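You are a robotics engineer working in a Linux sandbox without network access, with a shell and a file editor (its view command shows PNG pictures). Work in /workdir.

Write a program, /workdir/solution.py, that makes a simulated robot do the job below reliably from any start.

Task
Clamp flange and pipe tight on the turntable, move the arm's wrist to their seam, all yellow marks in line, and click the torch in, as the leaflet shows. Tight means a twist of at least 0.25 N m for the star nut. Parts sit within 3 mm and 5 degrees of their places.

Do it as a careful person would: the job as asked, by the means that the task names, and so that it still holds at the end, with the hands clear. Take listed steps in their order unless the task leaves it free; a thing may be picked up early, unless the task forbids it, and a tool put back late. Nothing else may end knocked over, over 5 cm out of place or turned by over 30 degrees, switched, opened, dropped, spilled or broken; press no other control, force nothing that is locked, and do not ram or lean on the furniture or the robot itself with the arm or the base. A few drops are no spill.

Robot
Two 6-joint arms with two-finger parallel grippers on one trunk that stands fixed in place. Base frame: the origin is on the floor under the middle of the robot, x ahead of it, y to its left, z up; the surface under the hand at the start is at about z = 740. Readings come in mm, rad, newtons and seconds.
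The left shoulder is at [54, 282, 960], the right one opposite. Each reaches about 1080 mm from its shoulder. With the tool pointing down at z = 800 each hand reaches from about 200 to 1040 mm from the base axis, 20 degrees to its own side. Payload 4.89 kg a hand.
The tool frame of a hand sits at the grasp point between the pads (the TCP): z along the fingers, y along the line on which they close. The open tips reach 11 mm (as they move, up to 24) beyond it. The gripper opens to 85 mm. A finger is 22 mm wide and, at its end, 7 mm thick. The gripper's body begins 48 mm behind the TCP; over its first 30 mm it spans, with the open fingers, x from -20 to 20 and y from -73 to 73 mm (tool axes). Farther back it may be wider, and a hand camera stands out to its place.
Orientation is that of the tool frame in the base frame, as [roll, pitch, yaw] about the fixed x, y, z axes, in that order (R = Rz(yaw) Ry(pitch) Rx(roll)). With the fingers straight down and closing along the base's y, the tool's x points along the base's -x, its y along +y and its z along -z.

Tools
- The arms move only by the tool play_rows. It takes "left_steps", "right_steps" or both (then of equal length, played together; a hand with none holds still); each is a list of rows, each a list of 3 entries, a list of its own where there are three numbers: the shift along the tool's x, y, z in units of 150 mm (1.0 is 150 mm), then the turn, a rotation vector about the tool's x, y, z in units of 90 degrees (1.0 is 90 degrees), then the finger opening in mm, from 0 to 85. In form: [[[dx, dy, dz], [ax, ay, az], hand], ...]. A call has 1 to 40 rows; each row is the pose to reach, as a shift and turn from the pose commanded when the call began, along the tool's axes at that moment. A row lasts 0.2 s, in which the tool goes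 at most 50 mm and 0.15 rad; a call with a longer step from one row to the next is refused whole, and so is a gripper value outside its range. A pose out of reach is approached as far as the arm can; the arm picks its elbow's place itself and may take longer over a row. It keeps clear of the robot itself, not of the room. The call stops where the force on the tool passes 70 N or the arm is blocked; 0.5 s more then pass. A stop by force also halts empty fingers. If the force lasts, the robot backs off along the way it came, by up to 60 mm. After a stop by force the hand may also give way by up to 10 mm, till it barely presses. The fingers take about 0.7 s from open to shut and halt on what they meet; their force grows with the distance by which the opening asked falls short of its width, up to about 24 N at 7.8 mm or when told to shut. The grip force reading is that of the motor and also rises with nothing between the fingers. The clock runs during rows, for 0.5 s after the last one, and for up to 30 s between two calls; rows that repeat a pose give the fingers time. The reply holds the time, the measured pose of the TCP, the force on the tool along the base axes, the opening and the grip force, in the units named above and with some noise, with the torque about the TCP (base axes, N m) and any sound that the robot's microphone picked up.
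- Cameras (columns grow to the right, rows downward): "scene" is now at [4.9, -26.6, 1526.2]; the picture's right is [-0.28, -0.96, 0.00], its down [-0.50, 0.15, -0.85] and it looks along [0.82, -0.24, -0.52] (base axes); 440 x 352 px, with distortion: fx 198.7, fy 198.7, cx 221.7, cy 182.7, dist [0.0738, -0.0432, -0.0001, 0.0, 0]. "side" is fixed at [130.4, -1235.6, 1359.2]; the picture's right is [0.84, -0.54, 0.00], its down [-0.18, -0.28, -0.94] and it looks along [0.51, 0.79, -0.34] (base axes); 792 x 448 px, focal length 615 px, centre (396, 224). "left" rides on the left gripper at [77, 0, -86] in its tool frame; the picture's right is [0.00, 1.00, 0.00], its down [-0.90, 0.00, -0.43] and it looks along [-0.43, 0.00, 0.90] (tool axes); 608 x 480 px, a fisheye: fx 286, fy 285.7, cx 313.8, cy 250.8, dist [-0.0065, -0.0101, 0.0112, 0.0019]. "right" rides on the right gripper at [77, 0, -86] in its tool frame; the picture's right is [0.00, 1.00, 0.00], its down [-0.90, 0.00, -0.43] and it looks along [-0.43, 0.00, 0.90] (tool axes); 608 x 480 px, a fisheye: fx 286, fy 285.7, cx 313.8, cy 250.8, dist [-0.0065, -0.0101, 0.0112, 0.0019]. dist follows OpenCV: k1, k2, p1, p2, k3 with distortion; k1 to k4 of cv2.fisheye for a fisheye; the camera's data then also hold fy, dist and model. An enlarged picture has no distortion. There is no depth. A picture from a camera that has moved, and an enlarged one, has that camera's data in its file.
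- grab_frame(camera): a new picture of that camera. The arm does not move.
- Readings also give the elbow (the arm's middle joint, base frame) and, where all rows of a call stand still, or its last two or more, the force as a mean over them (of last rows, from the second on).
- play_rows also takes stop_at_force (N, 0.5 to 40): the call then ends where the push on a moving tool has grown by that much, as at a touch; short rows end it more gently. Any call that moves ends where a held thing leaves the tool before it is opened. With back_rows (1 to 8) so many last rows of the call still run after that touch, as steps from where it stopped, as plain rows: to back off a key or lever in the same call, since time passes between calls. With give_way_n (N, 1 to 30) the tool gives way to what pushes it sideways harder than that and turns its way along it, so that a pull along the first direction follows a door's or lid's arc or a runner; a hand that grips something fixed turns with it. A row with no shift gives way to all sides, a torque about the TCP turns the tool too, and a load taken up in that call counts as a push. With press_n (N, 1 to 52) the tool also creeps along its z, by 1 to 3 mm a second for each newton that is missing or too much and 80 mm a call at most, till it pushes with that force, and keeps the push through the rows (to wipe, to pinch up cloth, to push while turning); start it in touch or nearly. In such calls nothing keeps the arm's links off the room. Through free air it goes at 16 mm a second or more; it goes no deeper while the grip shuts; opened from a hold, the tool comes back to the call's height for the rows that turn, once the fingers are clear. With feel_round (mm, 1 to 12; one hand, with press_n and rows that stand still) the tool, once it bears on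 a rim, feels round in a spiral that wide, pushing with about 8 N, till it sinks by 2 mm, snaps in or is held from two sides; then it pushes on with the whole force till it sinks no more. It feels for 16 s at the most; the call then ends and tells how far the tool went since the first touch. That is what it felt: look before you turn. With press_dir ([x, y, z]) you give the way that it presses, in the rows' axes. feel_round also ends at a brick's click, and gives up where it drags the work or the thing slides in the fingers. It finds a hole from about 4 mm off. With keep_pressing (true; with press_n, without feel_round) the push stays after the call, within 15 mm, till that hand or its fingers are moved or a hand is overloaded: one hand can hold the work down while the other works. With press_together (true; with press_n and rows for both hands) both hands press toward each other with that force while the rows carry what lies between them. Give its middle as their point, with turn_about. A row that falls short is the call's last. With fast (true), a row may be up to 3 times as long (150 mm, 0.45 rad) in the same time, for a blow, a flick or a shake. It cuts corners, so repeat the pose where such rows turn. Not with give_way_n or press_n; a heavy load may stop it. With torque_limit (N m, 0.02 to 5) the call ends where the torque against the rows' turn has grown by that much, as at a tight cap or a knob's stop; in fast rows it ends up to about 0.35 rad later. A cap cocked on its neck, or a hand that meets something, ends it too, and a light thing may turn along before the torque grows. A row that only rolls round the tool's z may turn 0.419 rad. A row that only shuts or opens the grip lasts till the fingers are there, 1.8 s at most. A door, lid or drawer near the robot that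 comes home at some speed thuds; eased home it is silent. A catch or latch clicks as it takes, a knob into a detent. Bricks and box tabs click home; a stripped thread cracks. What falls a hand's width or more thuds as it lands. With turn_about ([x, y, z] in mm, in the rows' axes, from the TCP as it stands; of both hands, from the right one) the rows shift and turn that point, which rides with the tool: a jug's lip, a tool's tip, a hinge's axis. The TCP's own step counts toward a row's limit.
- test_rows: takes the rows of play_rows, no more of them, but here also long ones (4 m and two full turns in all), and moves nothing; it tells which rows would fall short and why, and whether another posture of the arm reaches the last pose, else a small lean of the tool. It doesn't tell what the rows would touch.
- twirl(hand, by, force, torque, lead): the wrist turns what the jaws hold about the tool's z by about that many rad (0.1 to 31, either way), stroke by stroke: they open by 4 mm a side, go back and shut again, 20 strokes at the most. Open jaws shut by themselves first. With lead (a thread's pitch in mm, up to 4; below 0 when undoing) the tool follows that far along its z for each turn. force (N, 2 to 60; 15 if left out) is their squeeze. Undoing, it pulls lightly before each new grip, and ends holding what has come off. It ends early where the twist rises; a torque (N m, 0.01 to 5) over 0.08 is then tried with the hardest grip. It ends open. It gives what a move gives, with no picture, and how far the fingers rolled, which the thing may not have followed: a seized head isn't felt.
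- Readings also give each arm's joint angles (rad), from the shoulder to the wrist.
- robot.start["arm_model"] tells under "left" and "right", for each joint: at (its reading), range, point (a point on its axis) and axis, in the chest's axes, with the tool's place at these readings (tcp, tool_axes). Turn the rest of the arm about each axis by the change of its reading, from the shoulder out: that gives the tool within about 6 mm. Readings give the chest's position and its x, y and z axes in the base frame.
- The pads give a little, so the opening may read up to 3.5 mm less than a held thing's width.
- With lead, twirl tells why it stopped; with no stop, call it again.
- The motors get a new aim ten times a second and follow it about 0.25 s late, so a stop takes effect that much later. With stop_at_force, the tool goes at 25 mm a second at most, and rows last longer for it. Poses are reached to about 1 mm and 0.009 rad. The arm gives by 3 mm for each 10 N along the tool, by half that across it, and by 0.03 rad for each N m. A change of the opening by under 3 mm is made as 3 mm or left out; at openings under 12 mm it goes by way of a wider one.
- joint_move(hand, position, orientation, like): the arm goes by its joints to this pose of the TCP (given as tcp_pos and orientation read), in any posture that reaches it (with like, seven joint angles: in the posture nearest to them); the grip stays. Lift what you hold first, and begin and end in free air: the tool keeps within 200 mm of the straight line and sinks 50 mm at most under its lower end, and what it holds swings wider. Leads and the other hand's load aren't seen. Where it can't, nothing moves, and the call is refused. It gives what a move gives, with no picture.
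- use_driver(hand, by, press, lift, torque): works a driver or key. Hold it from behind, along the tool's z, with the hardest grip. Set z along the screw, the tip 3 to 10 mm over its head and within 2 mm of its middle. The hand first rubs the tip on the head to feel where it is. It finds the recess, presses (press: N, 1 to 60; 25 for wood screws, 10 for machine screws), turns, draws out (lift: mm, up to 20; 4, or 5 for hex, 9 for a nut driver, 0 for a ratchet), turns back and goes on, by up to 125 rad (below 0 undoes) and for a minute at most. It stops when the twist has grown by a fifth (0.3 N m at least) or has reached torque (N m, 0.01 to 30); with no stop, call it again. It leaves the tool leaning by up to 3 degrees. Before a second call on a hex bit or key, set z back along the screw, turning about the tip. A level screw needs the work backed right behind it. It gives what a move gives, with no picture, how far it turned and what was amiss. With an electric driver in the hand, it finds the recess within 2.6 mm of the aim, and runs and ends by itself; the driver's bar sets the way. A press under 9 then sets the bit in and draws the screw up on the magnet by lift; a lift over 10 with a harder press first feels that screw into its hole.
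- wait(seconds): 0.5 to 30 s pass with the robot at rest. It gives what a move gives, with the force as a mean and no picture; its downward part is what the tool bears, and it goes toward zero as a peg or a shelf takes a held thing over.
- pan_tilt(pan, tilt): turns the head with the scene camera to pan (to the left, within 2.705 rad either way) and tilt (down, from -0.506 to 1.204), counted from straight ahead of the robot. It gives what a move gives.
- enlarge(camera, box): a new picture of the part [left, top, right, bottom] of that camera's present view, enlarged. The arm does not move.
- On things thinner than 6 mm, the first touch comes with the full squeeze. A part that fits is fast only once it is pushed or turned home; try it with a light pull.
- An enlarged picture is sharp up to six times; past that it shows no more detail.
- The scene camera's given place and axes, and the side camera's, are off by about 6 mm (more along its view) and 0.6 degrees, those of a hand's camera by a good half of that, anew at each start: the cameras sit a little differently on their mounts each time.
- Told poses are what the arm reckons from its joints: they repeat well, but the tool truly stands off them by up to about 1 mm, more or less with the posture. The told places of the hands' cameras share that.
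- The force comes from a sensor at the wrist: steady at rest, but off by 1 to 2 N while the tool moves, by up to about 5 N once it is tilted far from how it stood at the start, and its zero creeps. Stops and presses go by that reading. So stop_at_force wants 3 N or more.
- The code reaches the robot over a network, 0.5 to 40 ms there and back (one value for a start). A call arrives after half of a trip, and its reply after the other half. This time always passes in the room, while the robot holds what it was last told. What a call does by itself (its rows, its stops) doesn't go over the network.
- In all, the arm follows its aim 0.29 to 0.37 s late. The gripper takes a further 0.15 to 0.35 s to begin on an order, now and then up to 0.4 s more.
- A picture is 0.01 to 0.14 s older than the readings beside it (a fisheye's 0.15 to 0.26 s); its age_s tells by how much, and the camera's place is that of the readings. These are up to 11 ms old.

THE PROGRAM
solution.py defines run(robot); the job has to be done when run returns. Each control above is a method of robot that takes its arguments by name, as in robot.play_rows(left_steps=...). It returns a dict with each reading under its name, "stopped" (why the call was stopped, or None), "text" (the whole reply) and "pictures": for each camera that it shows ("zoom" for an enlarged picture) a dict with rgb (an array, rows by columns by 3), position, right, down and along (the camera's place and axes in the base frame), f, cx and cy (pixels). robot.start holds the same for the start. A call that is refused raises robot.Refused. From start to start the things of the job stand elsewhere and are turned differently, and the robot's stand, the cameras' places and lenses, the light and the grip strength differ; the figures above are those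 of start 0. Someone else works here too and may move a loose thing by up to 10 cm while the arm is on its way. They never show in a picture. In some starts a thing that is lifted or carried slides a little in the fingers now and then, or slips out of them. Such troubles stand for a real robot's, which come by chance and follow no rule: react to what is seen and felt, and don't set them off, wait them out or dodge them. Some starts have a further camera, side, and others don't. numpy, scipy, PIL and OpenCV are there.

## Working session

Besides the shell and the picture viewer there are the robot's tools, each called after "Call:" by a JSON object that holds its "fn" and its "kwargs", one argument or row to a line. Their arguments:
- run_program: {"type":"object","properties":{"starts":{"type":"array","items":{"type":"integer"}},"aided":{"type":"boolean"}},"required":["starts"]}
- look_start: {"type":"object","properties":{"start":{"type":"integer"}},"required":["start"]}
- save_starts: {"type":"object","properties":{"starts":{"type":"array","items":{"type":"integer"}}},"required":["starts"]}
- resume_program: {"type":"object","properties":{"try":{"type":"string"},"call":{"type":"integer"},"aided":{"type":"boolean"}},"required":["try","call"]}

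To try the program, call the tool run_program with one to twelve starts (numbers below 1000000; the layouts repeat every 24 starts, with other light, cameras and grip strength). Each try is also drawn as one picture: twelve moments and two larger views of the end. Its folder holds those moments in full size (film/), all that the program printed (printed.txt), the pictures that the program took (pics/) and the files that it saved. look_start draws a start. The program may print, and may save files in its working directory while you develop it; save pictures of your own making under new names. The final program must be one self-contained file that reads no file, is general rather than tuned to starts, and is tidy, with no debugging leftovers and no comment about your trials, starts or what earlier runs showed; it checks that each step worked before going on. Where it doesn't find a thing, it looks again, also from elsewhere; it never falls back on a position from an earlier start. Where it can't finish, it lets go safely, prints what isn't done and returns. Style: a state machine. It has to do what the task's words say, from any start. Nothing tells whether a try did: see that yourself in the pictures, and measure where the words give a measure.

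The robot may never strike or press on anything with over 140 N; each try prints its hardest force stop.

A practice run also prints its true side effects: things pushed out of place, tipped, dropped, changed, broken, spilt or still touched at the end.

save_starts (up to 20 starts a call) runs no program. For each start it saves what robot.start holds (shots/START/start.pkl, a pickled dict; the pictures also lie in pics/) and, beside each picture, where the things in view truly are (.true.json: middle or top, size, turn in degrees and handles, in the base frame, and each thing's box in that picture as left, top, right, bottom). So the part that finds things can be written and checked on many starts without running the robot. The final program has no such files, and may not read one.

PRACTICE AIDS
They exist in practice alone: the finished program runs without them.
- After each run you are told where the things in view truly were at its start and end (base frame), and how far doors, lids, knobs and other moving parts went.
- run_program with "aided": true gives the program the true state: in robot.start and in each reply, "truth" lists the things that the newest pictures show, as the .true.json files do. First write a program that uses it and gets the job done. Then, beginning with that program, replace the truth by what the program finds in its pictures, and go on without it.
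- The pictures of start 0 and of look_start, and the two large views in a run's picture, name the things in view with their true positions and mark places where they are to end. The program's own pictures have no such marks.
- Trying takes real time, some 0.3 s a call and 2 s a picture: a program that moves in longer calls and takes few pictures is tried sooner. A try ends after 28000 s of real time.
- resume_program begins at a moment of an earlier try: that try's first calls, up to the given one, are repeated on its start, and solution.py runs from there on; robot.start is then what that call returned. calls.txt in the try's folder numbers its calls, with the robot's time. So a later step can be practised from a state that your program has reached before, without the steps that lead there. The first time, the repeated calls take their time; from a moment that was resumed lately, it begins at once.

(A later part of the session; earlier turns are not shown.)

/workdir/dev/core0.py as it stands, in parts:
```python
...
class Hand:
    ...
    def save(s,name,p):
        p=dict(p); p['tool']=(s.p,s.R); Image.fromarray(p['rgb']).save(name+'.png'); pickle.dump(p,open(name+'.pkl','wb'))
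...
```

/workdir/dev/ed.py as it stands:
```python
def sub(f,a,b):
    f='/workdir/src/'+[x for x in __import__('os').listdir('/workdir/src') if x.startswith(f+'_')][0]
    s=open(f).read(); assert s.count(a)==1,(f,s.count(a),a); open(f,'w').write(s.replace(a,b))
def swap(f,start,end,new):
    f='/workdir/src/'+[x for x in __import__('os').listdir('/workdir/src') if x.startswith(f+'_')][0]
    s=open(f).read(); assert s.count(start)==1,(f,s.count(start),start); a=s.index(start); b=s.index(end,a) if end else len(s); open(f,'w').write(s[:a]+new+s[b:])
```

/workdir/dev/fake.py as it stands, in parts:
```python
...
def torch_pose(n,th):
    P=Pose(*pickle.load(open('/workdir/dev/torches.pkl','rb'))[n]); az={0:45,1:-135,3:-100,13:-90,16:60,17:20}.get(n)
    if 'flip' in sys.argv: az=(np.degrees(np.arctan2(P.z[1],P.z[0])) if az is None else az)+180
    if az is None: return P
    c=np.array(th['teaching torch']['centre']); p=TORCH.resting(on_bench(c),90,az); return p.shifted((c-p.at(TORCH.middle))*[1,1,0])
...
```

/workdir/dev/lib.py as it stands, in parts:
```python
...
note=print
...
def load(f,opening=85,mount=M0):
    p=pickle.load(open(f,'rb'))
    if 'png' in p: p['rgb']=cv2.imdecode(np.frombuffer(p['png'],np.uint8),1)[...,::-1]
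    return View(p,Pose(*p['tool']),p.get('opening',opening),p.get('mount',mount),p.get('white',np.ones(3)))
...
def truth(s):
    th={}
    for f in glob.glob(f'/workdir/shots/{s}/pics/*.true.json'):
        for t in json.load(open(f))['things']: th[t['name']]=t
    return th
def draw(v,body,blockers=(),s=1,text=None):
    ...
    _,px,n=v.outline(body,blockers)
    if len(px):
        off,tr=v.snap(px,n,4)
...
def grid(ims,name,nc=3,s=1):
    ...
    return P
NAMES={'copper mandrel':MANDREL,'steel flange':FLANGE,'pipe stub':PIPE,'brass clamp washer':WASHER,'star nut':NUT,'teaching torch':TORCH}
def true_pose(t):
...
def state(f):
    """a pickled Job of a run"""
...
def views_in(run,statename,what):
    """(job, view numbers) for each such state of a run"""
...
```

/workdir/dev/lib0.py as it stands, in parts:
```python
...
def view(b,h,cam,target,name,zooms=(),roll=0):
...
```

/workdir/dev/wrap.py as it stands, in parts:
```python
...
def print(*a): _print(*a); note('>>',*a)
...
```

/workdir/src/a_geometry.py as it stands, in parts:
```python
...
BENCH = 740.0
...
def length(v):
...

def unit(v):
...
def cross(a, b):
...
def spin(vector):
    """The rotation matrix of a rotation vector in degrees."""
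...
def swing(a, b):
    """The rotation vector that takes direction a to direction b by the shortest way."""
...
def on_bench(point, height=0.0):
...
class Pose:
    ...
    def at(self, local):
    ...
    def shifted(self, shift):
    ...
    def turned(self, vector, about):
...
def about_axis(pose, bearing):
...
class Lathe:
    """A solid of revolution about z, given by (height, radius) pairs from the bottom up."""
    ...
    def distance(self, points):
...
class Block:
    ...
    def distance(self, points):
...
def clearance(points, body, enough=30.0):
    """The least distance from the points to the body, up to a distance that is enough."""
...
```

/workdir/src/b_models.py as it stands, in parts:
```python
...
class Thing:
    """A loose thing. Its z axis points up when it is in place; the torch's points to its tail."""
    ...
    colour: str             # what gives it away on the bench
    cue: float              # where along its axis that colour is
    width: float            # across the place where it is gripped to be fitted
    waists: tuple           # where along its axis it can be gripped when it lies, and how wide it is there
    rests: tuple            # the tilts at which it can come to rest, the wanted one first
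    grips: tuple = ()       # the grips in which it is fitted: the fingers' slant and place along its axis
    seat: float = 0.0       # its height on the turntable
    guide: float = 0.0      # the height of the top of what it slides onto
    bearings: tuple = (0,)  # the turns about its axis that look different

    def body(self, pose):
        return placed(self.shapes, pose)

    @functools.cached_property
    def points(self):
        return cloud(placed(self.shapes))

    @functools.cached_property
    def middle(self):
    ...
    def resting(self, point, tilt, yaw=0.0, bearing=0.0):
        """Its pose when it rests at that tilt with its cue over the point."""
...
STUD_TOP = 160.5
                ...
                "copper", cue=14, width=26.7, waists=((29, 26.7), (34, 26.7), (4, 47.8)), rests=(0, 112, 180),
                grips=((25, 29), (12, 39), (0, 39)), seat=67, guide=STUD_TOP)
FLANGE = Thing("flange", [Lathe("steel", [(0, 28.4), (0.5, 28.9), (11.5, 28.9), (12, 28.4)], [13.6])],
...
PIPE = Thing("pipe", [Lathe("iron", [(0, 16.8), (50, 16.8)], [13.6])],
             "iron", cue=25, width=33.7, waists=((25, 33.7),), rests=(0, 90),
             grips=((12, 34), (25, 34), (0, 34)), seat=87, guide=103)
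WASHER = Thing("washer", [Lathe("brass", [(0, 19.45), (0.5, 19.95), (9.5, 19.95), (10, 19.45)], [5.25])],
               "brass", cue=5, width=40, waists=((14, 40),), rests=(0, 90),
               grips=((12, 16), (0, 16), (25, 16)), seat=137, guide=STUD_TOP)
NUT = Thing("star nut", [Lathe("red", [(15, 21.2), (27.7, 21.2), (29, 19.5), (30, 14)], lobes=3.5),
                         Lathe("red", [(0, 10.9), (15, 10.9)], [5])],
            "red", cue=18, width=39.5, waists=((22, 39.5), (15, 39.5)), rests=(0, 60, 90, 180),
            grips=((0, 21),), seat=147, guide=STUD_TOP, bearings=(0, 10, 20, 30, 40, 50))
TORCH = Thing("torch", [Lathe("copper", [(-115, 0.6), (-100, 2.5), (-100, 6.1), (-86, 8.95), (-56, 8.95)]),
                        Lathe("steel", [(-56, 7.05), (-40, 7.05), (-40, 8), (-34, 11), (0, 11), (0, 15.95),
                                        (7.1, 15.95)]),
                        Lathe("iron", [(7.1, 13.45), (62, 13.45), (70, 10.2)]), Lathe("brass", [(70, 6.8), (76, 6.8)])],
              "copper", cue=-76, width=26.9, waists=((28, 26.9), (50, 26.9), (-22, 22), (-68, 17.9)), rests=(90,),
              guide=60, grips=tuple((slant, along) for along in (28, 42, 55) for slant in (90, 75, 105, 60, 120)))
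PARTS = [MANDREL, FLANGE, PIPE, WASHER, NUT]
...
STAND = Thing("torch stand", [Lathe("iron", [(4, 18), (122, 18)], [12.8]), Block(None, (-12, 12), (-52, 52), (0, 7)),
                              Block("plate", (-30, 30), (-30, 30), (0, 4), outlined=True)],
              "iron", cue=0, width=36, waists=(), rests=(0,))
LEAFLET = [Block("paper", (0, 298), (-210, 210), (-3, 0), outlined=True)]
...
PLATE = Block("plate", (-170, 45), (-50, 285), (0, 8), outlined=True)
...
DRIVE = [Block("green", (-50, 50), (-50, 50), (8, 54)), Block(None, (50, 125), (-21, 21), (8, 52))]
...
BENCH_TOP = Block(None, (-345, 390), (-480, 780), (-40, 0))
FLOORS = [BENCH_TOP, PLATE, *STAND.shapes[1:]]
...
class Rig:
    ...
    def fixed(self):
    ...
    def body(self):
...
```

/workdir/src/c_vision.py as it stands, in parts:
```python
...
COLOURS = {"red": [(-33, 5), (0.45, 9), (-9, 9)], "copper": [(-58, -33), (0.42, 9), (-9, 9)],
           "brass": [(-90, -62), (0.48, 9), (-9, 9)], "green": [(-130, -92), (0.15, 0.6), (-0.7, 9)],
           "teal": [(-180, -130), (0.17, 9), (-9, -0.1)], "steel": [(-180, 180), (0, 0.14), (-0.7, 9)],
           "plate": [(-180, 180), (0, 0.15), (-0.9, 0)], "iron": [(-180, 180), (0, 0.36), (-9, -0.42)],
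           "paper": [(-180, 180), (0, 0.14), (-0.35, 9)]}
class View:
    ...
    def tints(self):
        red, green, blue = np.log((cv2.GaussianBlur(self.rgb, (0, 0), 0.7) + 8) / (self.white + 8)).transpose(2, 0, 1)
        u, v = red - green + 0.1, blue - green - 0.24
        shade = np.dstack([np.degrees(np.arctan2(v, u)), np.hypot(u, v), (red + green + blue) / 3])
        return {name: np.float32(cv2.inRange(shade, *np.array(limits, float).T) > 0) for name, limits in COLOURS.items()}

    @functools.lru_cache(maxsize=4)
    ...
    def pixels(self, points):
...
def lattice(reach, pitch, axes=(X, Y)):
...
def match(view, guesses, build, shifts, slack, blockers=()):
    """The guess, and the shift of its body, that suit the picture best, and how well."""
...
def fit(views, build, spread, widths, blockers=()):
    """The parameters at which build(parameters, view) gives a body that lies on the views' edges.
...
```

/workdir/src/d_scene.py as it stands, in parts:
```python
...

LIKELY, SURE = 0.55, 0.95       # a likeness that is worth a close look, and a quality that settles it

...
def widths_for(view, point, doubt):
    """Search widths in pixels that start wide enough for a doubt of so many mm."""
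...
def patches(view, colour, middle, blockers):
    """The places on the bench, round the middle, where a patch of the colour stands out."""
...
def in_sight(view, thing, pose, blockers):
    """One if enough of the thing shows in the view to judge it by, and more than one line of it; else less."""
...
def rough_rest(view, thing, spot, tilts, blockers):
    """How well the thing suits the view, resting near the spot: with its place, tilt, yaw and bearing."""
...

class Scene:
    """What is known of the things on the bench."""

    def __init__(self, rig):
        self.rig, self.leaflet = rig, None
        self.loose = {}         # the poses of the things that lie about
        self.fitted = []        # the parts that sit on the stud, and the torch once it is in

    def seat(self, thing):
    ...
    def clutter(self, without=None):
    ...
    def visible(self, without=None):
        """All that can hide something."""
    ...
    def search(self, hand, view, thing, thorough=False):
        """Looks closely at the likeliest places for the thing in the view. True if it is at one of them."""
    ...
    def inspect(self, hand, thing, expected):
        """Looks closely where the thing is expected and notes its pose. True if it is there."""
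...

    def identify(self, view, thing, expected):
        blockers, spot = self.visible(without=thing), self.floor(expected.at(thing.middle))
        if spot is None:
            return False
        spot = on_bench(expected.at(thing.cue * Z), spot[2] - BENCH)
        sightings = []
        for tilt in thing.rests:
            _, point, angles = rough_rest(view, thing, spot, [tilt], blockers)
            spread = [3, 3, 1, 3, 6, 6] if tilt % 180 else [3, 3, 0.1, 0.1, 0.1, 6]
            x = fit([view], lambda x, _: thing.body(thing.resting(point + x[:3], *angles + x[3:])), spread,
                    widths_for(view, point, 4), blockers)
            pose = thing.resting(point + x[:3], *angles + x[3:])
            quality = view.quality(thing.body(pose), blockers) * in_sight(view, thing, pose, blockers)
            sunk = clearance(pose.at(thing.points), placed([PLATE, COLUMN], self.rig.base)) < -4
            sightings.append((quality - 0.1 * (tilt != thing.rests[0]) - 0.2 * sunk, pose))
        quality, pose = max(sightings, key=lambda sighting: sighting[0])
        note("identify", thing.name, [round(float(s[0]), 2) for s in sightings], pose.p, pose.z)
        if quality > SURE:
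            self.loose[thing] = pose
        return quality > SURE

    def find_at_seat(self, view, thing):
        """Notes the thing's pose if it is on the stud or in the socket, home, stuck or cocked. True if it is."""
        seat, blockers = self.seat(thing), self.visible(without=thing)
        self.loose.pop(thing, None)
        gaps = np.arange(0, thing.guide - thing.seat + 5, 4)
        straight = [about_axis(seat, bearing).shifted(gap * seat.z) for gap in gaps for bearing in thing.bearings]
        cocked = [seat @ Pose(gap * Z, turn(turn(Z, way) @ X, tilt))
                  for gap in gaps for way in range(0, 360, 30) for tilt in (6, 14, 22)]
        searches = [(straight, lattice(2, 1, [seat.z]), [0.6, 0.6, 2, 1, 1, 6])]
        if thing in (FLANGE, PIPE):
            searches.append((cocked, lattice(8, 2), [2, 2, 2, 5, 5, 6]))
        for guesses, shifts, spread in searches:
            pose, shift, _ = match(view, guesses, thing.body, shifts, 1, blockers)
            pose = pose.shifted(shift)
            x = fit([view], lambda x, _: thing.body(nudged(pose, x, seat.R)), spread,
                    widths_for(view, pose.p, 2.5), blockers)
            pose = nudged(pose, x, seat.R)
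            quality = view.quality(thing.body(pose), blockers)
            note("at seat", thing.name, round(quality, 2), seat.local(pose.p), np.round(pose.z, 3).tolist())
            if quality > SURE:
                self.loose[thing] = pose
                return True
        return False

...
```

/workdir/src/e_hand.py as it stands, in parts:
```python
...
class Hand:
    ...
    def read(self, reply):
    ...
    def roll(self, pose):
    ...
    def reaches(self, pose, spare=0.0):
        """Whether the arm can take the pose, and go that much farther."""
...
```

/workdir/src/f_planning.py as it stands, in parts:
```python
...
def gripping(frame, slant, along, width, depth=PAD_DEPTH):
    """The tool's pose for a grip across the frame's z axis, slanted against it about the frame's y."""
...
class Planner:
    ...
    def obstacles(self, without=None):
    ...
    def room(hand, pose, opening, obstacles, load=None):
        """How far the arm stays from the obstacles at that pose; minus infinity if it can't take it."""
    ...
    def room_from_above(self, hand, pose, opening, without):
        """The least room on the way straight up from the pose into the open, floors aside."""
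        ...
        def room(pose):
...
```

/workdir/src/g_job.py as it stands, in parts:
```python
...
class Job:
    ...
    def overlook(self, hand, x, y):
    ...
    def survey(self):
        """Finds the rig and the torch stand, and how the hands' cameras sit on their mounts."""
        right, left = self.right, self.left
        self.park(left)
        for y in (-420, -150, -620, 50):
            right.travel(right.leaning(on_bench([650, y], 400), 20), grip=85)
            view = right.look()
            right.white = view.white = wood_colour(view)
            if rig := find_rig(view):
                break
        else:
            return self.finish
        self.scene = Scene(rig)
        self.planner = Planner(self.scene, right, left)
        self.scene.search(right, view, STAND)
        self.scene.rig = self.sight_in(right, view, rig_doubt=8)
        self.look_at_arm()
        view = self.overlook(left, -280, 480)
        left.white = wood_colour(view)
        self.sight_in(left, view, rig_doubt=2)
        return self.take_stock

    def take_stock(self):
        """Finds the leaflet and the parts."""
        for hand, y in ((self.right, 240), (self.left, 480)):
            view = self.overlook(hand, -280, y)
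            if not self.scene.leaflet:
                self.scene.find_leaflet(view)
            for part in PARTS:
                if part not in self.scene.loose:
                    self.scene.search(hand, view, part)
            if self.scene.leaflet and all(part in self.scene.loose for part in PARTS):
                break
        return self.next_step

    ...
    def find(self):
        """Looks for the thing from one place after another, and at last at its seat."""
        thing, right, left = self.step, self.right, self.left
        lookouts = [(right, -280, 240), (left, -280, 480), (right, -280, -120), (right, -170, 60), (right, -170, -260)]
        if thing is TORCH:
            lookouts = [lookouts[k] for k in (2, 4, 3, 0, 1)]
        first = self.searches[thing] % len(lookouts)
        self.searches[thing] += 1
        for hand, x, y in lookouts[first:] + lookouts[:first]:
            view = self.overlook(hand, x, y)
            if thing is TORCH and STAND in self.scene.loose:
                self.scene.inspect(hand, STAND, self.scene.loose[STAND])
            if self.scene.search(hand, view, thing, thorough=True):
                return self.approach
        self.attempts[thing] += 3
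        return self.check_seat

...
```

View /workdir/my/drop21.png

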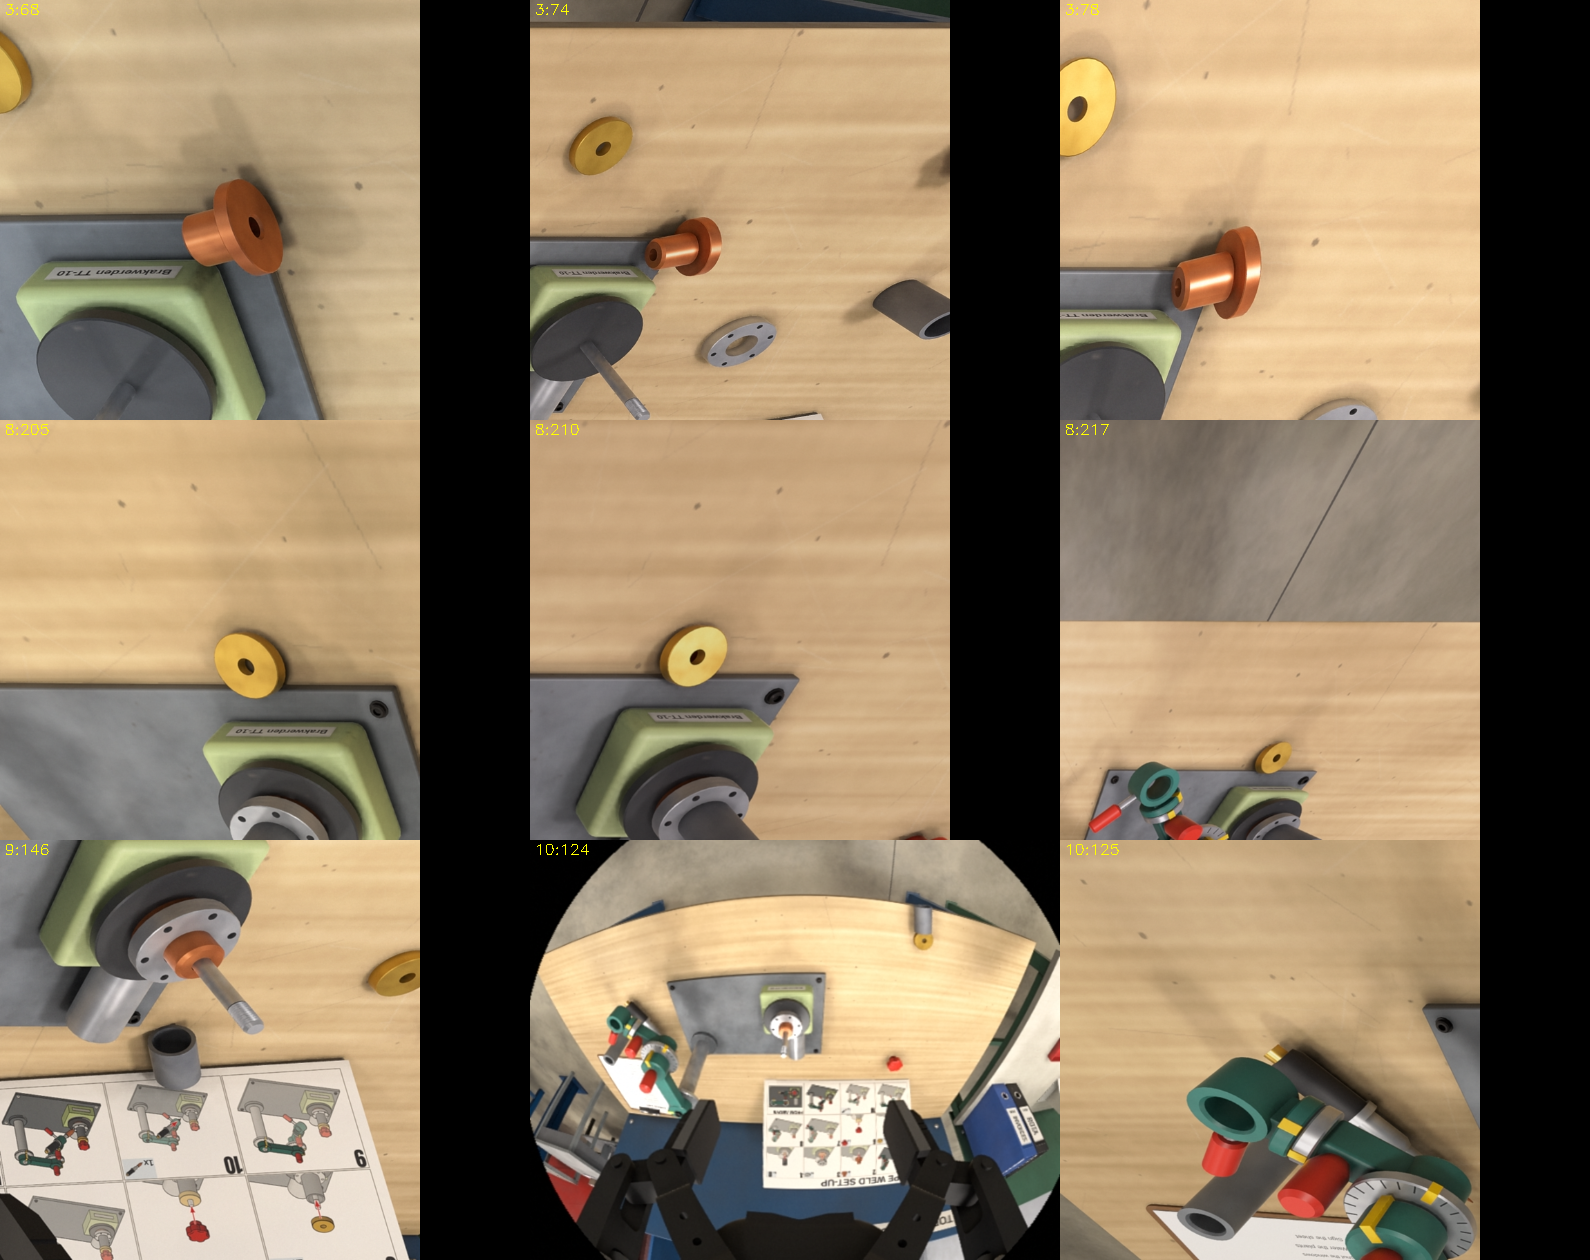

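```bash
cd /workdir && python - <<'EOF'
exec(open('dev/ed.py').read())
swap('d','    def identify(self','    def find_at_seat','''    def identify(self, view, thing, expected):
        blockers, floor = self.visible(without=thing), self.floor(expected.at(thing.middle))
        if floor is None:
            return False
        spot, solids = on_bench(expected.at(thing.cue * Z), floor[2] - BENCH), self.rig.fixed() + self.clutter(thing)

        def sighting(spot, tilts, leans=False):
            quality, pose = fine_rest(view, thing, spot, tilts, blockers)
            gap = clearance(pose.at(thing.points), solids)
            return quality - 0.1 * (tilts[0] != thing.rests[0]) - 0.05 * leans - 0.2 * (gap < -4 or leans and gap > 5), pose

        sightings = [sighting(spot, [tilt]) for tilt in thing.rests]
        if max(quality for quality, _ in sightings) < CLEAR and clearance(spot[None], solids, 200) < thing.radius + 20:
            sightings += [sighting(on_bench(spot, height), tilts, leans=True) for height in {0, floor[2] - BENCH}
                          for tilts in np.reshape(thing.leans, (-1, 3))]
        quality, pose = max(sightings, key=lambda sighting: sighting[0])
        note("identify", thing.name, [round(float(s[0]), 2) for s in sightings], pose.p, pose.z)
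        if quality > SURE:
            self.loose[thing] = pose
        return quality > SURE

''')
sub('d','''class Scene:''','''def fine_rest(view, thing, spot, tilts, blockers):
    """How surely the thing rests near the spot at about one of the tilts, and its pose."""
    _, point, angles = rough_rest(view, thing, spot, tilts, blockers)
    spread = [3, 3, 1, 3, 6, 6] if angles[0] % 180 else [3, 3, 0.1, 0.1, 0.1, 6]
    x = fit([view], lambda x, _: thing.body(thing.resting(point + x[:3], *angles + x[3:])), spread,
            widths_for(view, point, 4), blockers)
    pose = thing.resting(point + x[:3], *angles + x[3:])
    return view.quality(thing.body(pose), blockers) * in_sight(view, thing, pose, blockers), pose


class Scene:''')
sub('d','''LIKELY, SURE = 0.55, 0.95       # a likeness that is worth a close look, and a quality that settles it''','''LIKELY = 0.55                   # a likeness that is worth a close look
SURE, CLEAR = 0.95, 1.15        # a quality that will do, and one that leaves no room for a better guess''')
sub('b','''    bearings: tuple = (0,)  # the turns about its axis that look different
''','''    bearings: tuple = (0,)  # the turns about its axis that look different
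    leans: range = range(7, 90, 10)     # the tilts at which it may lean on something
''')
sub('b','seat=67, guide=STUD_TOP)','seat=67, guide=STUD_TOP, leans=range(7, 180, 10))')
sub('b','bearings=(0, 10, 20, 30, 40, 50))','bearings=(0, 10, 20, 30, 40, 50), leans=range(7, 180, 10))')
sub('b','for slant in (90, 75, 105, 60, 120)))','for slant in (90, 75, 105, 60, 120)),\n              leans=range(65, 120, 10))')
sub('b','waists=(), rests=(0,))','waists=(), rests=(0,), leans=range(0))')
EOF
cat > dev/t42.py <<'EOF'
# replays identify on all inspected views of the find states of runs
exec(open('/workdir/dev/lib.py').read())
import re,time
BY={t.name:t for t in PARTS+[TORCH,STAND]}
run=sys.argv[1]; start=sys.argv[2]; lines=open(f'runs/{run}/log.txt').read().split('\n'); lines=lines[max(i for i,l in enumerate(lines) if l.startswith(start)):]
ims=[]; k=0
for l in lines:
    if l.startswith('== '): st=l.split()[1]; call=int(l.split()[-1])
    if 'view ' in l: n=int(l.split()[1])
    m=re.match(r'identify (.*?) (\[.*?\]) \[(.*?)\] \[(.*?)\]',l)
    if m and k<int(sys.argv[3]):
        k+=1; t=BY[m[1]]; J=state(f'runs/{run}/s{call:03d}_{st}.pkl'); v=load(f'runs/{run}/v{n:03d}.pkl'); p=np.array(m[3].split(),float); z=unit(np.array(m[4].split(),float))
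        J.scene.loose.pop(t,None); t0=time.time(); print(n,'was',m[2],end=' ')
        ok=J.scene.identify(v,t,Pose(p,spin(swing(Z,z)))); print('    ',ok,round(time.time()-t0,1))
        if ok: ims.append(cv2.resize(draw(v,t.body(J.scene.loose[t]),J.scene.visible(t)),(420,420)))
if ims: grid(ims,f'my/t42_{run}.png',4)
EOF
export OMP_NUM_THREADS=1; (python dev/t42.py 021_start3 "DROP mandrel" 6; python dev/t42.py 021_start8 "DROP washer" 4) > /tmp/a.txt & python dev/t42.py 021_start5 "DROP flange" 14; wait; cat /tmp/a.txt
```

```text
91 was [0.69, 0.5] identify flange [0.33, 0.63] [ 967.03 -738.68  768.67] [-0.99  0.17  0.01]
     False 0.2
93 was [0.4, 0.56] identify flange [0.2, 0.53, 0.0, -0.17, 0.52, -0.01, -0.1, 0.13] [ 746.41 -182.9   777.01] [ 1.   -0.   -0.01]
     False 2.8
98 was [0.0, -0.3] identify flange [0.37, 0.51, 0.43, 0.16, 0.15, 0.25, -0.09, 0.45] [ 906.07 -372.4   776.62] [-0.45  0.89 -0.02]
     False 1.9
99 was [0.55, 0.54] identify flange [0.56, 0.65, 0.48, 0.12, -0.15, 0.47, 0.12, -0.18] [ 909.85 -144.42  777.13] [-0.03 -1.   -0.04]
     False 2.9
100 was [0.56, 0.56] identify flange [0.18, 0.35, 0.21, -0.35, -0.26, 0.2, -0.0, 0.36] [ 912.68 -155.95  776.96] [ 0.27 -0.96  0.02]
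     False 2.4
105 was [0.83, 0.65] identify flange [0.61, 0.62] [1017.85 -623.78  769.39] [ 0.02  1.   -0.01]
     False 0.3
106 was [0.51, 0.49] identify flange [0.28, 0.22, 0.29, -0.14, 0.34, 0.31, -0.17, 0.41] [ 747.13 -167.01  776.25] [0.94 0.25 0.21]
     False 2.6
107 was [0.51, 0.48] identify flange [0.3, 0.39, 0.35, -0.12, 0.33, 0.4, -0.15, 0.39] [ 764.43 -143.27  762.67] [0.03 0.51 0.86]
     False 2.4
111 was [0.63, 0.46] identify flange [0.23, 0.61, 0.09, 0.6, 0.05, 0.18, -0.17, 0.03] [ 910.97 -135.91  777.  ] [-0.31 -0.95 -0.01]
     False 2.8
112 was [0.64, 0.46] identify flange [0.22, 0.62, 0.4, -0.17, 0.05, 0.19, -0.17, 0.03] [ 910.94 -135.84  777.  ] [-0.31 -0.95 -0.01]
     False 2.9
113 was [0.61, 0.56] identify flange [0.33, 0.55, 0.23, -0.13, 0.17, 0.27, 0.33, 0.48] [ 761.88 -147.19  777.18] [-0.97 -0.25 -0.02]
     False 2.4
117 was [0.55, 0.59] identify flange [0.53, 0.58, 0.57, 0.05, 0.16, 0.61, 0.07, 0.1] [ 770.57 -420.87  760.86] [ 0.02 -0.44  0.9 ]
     False 2.8
118 was [0.59, 0.61] identify flange [0.53, 0.59, 0.61, 0.02, 0.14, 0.59, 0.11, 0.33] [ 776.28 -418.    748.96] [-0.16 -0.26  0.95]
     False 3.0
119 was [0.48, 0.57] identify flange [0.46, 0.25, 0.32, 0.72, 0.06, 0.4, 0.13, 0.05] [ 752.67 -210.59  764.81] [ 0.85 -0.01  0.52]
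     False 2.4
63 was [0.73, 0.68, 0.56] identify mandrel [0.68, 0.6, 0.59, 0.5, 0.55, 0.72, 0.82, 0.41, 0.58, 0.5, 0.35, 0.69, 0.81, 0.45, 0.52] [ 747.94 -146.66  763.94] [ 0.23 -0.97 -0.01]
     False 6.1
68 was [0.62, 0.78, 0.59] identify mandrel [0.67, 0.82, 0.61, 0.61, 0.77, 1.16, 1.15, 0.67, 0.67, 0.66, 0.69, 1.06, 1.08, 0.6, 0.62] [ 748.03 -147.26  764.29] [ 0.24 -0.97 -0.02]
     True 6.4
69 was [0.52, 0.66, 0.51] identify mandrel [0.48, 0.62, 0.51, 0.32, 0.01, 0.21, 0.37, -0.04, 0.37] [ 893.88 -538.54  766.24] [-0.92  0.02 -0.39]
     False 3.2
74 was [0.76, 0.68, 0.5] identify mandrel [0.76, 0.65, 0.5, 0.52, 0.69, 1.15, 1.15, 0.73, 0.71] [ 747.85 -145.62  764.46] [ 0.23 -0.97 -0.02]
     True 3.0
78 was [0.73, 0.72, 0.65] identify mandrel [0.61, 0.74, 0.63, 0.6, 0.57, 1.16, 1.16, 0.62, 0.7] [ 747.73 -146.66  764.3 ] [ 0.23 -0.97 -0.02]
     True 3.2
82 was [0.38, 0.28, 0.26] identify mandrel [0.38, 0.28, 0.25] [ 892.   -552.43  740.  ] [-0.  0.  1.]
     False 0.3
205 was [0.85, 0.8] identify washer [0.86, 0.8, 1.16, 0.7, 0.75] [784.77 -43.55 745.44] [-0.28 -0.    0.96]
     True 1.4
210 was [0.71, 0.67] identify washer [0.71, 0.67, 1.05, 0.61, 0.79] [785.08 -42.66 745.85] [-0.29 -0.    0.96]
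     True 1.5
217 was [0.96, 1.05] identify washer [0.98, 1.05, 1.19, 0.9, 1.0] [784.46 -43.01 745.72] [-0.28 -0.    0.96]
     True 1.2
222 was [0.87, 0.8] identify washer [0.87, 0.79, 1.16, 0.71, 0.77] [784.79 -43.57 745.43] [-0.28 -0.01  0.96]
     True 1.5
```

```bash
cd /workdir && python - <<'EOF'
exec(open('dev/ed.py').read())
sub('g','''        """Finds the leaflet and the parts."""
''','''        """Finds the torch and its stand, the leaflet and the parts."""
        view = self.overlook(self.right, -280, -120)
        for thing in (STAND, TORCH):
            self.scene.search(self.right, view, thing)
''')
sub('g','''            if thing is TORCH and STAND in self.scene.loose:
                self.scene.inspect(hand, STAND, self.scene.loose[STAND])
''','')
EOF
cat > dev/t43.py <<'EOF'
exec(open('/workdir/dev/lib.py').read())
J=state(sys.argv[1]); P=J.planner; thing=J.step; pose=J.scene.loose[thing]; print(thing.name,pose.p,pose.z,J.scene.leaflet.p,J.scene.leaflet.y, {t.name:p.p for t,p in J.scene.loose.items()})
names={id(v):k for k,v in globals().items() if isinstance(v,(Lathe,Block))}; names[id(LEAFLET[0])]='leaflet'; names[id(DRIVE[0])]='drive'; names[id(DRIVE[1])]='motor'
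level = unit(cross(Z, pose.z)); pose = Pose(pose.p, np.array([cross(level, pose.z), level, pose.z]).T)
for hand in (J.right,J.left):
  for e,end in enumerate([pose, pose.turned(180 * Z, pose.at(thing.middle))]):
    for slant in (30,45,60,75,90):
      for lean in (0,16,-16):
        tool=gripping(about_axis(end,lean),slant,25,33.7,8)
        if not hand.reaches(tool): print(hand.side,e,slant,lean,'unreachable',round(hand.roll(tool))); continue
        r=[(round(float(P.room(hand,tool.shifted(k*Z),48,[it])),1),k,names.get(id(it[0]),'?')) for k in (0,30,60,90) for it in P.obstacles(thing) if it[0] not in FLOORS]
        print(hand.side,e,slant,lean,round(hand.roll(tool)),min(r),P.room_from_above(hand,tool,48,thing))
EOF
OMP_NUM_THREADS=1 python dev/t43.py runs/021_start9/s136_approach.pkl
```

```text
pipe [1016.91    0.7   757.01] [-0.84 -0.54 -0.01] [1036.33  -56.22  740.14] [-0.1   0.99  0.  ] {'torch stand': array([ 875.94, -565.74,  740.02]), 'washer': array([911.3 , 130.7 , 740.01]), 'star nut': array([957.72, 223.19, 740.  ]), 'pipe': array([1016.91,    0.7 ,  757.01])}
right 0 30 0 unreachable 169
right 0 30 16 157 (-36.6, 0, 'drive') -36.55324208887818
right 0 30 -16 unreachable -178
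right 0 45 0 166 (-38.2, 0, 'TURNTABLE') -38.22558056432017
right 0 45 16 157 (-12.7, 0, '?') -12.718863975747212
right 0 45 -16 unreachable 174
right 0 60 0 164 (-22.2, 0, 'TURNTABLE') -22.195534570159467
right 0 60 16 159 (-32.1, 0, 'TURNTABLE') -32.13653935619104
right 0 60 -16 167 (-33.3, 0, '?') -33.32232869567062
right 0 75 0 unreachable 163
right 0 75 16 unreachable 163
right 0 75 -16 unreachable 162
right 0 90 0 unreachable 164
right 0 90 16 unreachable 167
right 0 90 -16 unreachable 159
right 1 30 0 unreachable -7
right 1 30 16 unreachable -21
right 1 30 -16 unreachable 8
right 1 45 0 unreachable -10
right 1 45 16 unreachable -23
right 1 45 -16 unreachable 3
right 1 60 0 unreachable -13
right 1 60 16 unreachable -23
right 1 60 -16 unreachable -2
right 1 75 0 unreachable -15
right 1 75 16 unreachable -23
right 1 75 -16 unreachable -8
right 1 90 0 unreachable -16
right 1 90 16 unreachable -21
right 1 90 -16 unreachable -13
left 0 30 0 unreachable 139
left 0 30 16 unreachable 132
left 0 30 -16 unreachable 145
left 0 45 0 unreachable 131
left 0 45 16 unreachable 127
left 0 45 -16 unreachable 133
left 0 60 0 unreachable 128
left 0 60 16 unreachable 126
left 0 60 -16 unreachable 128
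left 0 75 0 unreachable 128
left 0 75 16 unreachable 128
left 0 75 -16 unreachable 126
left 0 90 0 unreachable 130
left 0 90 16 unreachable 132
left 0 90 -16 unreachable 127
left 1 30 0 unreachable -23
left 1 30 16 unreachable -36
left 1 30 -16 unreachable -10
left 1 45 0 unreachable -33
left 1 45 16 unreachable -43
left 1 45 -16 unreachable -23
left 1 60 0 unreachable -40
left 1 60 16 unreachable -48
left 1 60 -16 unreachable -34
left 1 75 0 unreachable -46
left 1 75 16 unreachable -51
left 1 75 -16 unreachable -42
left 1 90 0 unreachable -50
left 1 90 16 unreachable -53
left 1 90 -16 unreachable -48
```

```bash
cd /workdir && cat > dev/t44.py <<'EOF'
exec(open('/workdir/dev/lib.py').read())
J=state(sys.argv[1]); thing=J.step; sc=J.scene; sc.loose.pop(thing,None)
for n in sys.argv[2:]:
    view=load(os.path.dirname(sys.argv[1])+f'/v{int(n):03d}.pkl')
    blockers=sc.visible(without=thing)
    spots=list(patches(view,thing.colour,sc.rig.base.at(BENCH_TOP.middle),blockers)); spots=[s for s in map(sc.floor,spots) if s is not None]
    ranked=sorted((rough_rest(view,thing,s,thing.rests,blockers) for s in spots),key=lambda r:-r[0])
    print(n,len(spots),[(round(float(r[0]),2),r[1][:2].round().tolist(),r[2].tolist()) for r in ranked[:6]])
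    p=np.array([[620,114,757.]]); print(view.pixels(p),view.smooth[view.spots(p)],view.white,{k:float(t[view.spots(p)][0]) for k,t in view.tints.items()})
    im=view.rgb.astype(np.uint8).copy(); im[view.tints[thing.colour]>0]=(255,0,255); Image.fromarray(np.hstack([view.rgb.astype(np.uint8),im])).save(f'my/t44_{n}.png')
EOF
grep "look " runs/021_start10/log.txt | tail -8; OMP_NUM_THREADS=1 python dev/t44.py runs/021_start10/s121_find.pkl 124 129
```

```text
       view 124 look right
       view 129 look left
       view 135 look right
       view 145 look right
       view 151 look right
       view 157 look right
       view 164 look left
       view 170 look right
124 12 [(0.99, [807.0, -497.0], [90, 30, 0]), (0.77, [860.0, -468.0], [90, 30, 0]), (0.71, [606.0, 106.0], [90, 0, 0]), (0.69, [765.0, -358.0], [90, 0, 0]), (0.67, [905.0, -81.0], [90, 285, 0]), (0.64, [608.0, -413.0], [90, 0, 0])]
[[450.3   90.92]] [[168.23 165.6  165.22]] [227.37 193.83 144.33] {'red': 0.0, 'copper': 0.0, 'brass': 0.0, 'green': 0.0, 'teal': 0.0, 'steel': 1.0, 'plate': 1.0, 'iron': 0.0, 'paper': 1.0}
129 14 [(1.03, [814.0, -492.0], [90, 30, 0]), (0.98, [617.0, 113.0], [90, 15, 0]), (0.85, [769.0, -62.0], [90, 180, 0]), (0.83, [925.0, -72.0], [90, 90, 0]), (0.78, [581.0, 305.0], [0, 0, 0]), (0.77, [756.0, -151.0], [90, 0, 0])]
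[[298.2   76.32]] [[126.54 129.   132.13]] [231.67 207.75 158.47] {'red': 0.0, 'copper': 0.0, 'brass': 0.0, 'green': 0.0, 'teal': 0.0, 'steel': 1.0, 'plate': 1.0, 'iron': 0.0, 'paper': 0.0}
```

```bash
cd /workdir && python - <<'EOF'
exec(open('dev/ed.py').read())
sub('c','''        return {name: np.float32(cv2.inRange(shade, *np.array(limits, float).T) > 0) for name, limits in COLOURS.items()}
''','''        tints = {name: np.float32(cv2.inRange(shade, *np.array(limits, float).T) > 0) for name, limits in COLOURS.items()}
        return dict(tints, grey=np.maximum(tints["iron"], tints["plate"]))
''')
EOF
cat > dev/t45.py <<'EOF'
exec(open('/workdir/dev/lib.py').read())
GREY=Thing("pipe", [Lathe("grey", [(0, 16.8), (50, 16.8)], [13.6])],"grey", cue=25, width=33.7, waists=((25, 33.7),), rests=(0, 90))
def ranks(sc,view,thing,tilts):
    blockers=sc.visible(without=PIPE)
    spots=list(patches(view,thing.colour,sc.rig.base.at(BENCH_TOP.middle),blockers))
    if len(tilts)>1:
        tiles = PLATE.middle + lattice(180, 36); spots += list(sc.rig.base.at(tiles[PLATE.distance(tiles) < 0]))
    spots=[s for s in map(sc.floor,spots) if s is not None]
    return sorted((rough_rest(view,thing,s,tilts,blockers) for s in spots),key=lambda r:-r[0])
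def show(tag,sc,view,true,tilts):
    out=[]
    for t in (PIPE,GREY):
        r=ranks(sc,view,t,tilts); out.append(' '.join(('*' if length(x[1][:2]-true)<25 else '')+'%.2f'%x[0] for x in r[:5]).ljust(30))
    print(tag,' | '.join(out))
if sys.argv[1]=='up':
  for d in sorted(glob.glob('runs/020_*')):
    r=d[5:]; f,vs=views_in(r,'take_stock','')[0]; n=int(r.split('start')[1])
    nxt=sorted(glob.glob(d+'/s*_next_step.pkl'))[0]; sc=state(nxt).scene; true=sc.loose[PIPE].p[:2]
    for t in (PIPE,WASHER,NUT): sc.loose.pop(t,None)
    show(r,sc,load(f'{d}/v{vs[0]:03d}.pkl'),true,(0,))
else:
  sc=state('runs/021_start10/s121_find.pkl').scene; sc.loose[TORCH]=true_pose(truth(10)['teaching torch'])
  P=Pose(*pickle.load(open('/workdir/dev/torches.pkl','rb'))[10]); sc.loose[TORCH]=P
  for n in (124,129,145,151,157,164,170): show(n,sc,load(f'runs/021_start10/v{n}.pkl'),np.array([620,114]),(0,90))
  sc=state('runs/021_start9/s130_find.pkl').scene; sc.loose[TORCH]=Pose(*pickle.load(open('/workdir/dev/torches.pkl','rb'))[9])
  import re
  for n in re.findall(r'view (\d+) look ',open('runs/021_start9/log.txt').read().split('DROP pipe')[1]): show(n,sc,load(f'runs/021_start9/v{n}.pkl'),np.array([994,-15]),(0,90))
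EOF
export OMP_NUM_THREADS=1; python dev/t45.py up > /tmp/a.txt & python dev/t45.py lying; wait; cat /tmp/a.txt
```

```text
124 0.84 0.78 0.72 *0.71 0.69      | 1.12 1.12 *1.06 1.03 0.97     
129 *0.98 0.87 0.86 0.85 0.84      | *1.10 0.88 0.87 0.86 0.86     
145 0.89 0.84 0.76 0.76 0.74       | 1.01 0.99 0.94 0.92 0.90      
151 1.03 1.02 0.95 0.80 0.77       | 1.14 1.13 *1.04 1.02 0.94     
157 1.05 1.04 0.97 *0.78 0.76      | 1.16 1.15 *1.05 1.04 0.94     
164 *1.07 1.05 0.87 0.85 0.83      | *1.08 1.05 0.89 0.87 0.85     
170 0.91 0.90 0.81 0.80 0.80       | 1.00 0.91 0.88 0.88 0.84      
133 1.02 1.02 *1.02 0.92 0.81      | 1.14 1.13 1.03 0.94 0.88      
140 *0.97 0.92 0.88 0.85 0.84      | *1.09 0.94 0.88 0.86 0.85     
145 *1.17 1.08 0.95 0.90 0.81      | *1.23 1.08 0.99 0.93 0.93     
149 *1.03 0.85 0.82 0.80 0.78      | 1.09 0.99 0.91 0.91 0.85      
153 0.91 0.87 0.83 0.81 0.77       | 1.02 1.01 0.94 0.94 0.94      
157 *1.07 1.03 0.99 0.94 0.79      | *1.18 1.10 1.02 0.95 0.94     
020_start20 *1.25 0.87 0.69 0.62 0.57      | *1.25 0.78 0.77 0.74 0.73     
020_start21 *1.29 0.74 0.73 0.73 0.69      | *1.30 0.81 0.74 0.73 0.68     
020_start22 *1.30 0.72 0.60 0.59 0.58      | *1.30 0.81 0.73 0.70 0.68     
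020_start23 *1.30 0.81 0.78 0.78 0.67      | *1.30 0.77 0.76 0.72 0.68     
020_start25 *1.29 0.80 0.75 0.72 0.61      | *1.29 0.82 0.77 0.72 0.66     
020_start26 *1.30 0.91 0.77 0.75 0.69      | *1.30 0.94 0.81 0.78 0.73     
020_start29 *1.30 0.87 0.82 0.74 0.71      | *1.31 0.83 0.82 0.79 0.77     
020_start30 *1.29 0.89 0.83 0.83 0.81      | *1.29 0.93 0.77 0.73 0.67     
020_start41 *1.25 0.84 0.83 0.76 0.73      | *1.25 0.77 0.74 0.69 0.68     
020_start42 *1.28 0.81 0.78 0.66 0.62      | *1.29 0.80 0.74 0.73 0.65     
020_start43 *1.33 0.80 0.76 0.71 0.64      | *1.33 0.79 0.75 0.74 0.74     
020_start56 *1.31 0.84 0.77 0.74 0.72      | *1.31 0.84 0.80 0.77 0.75     
```

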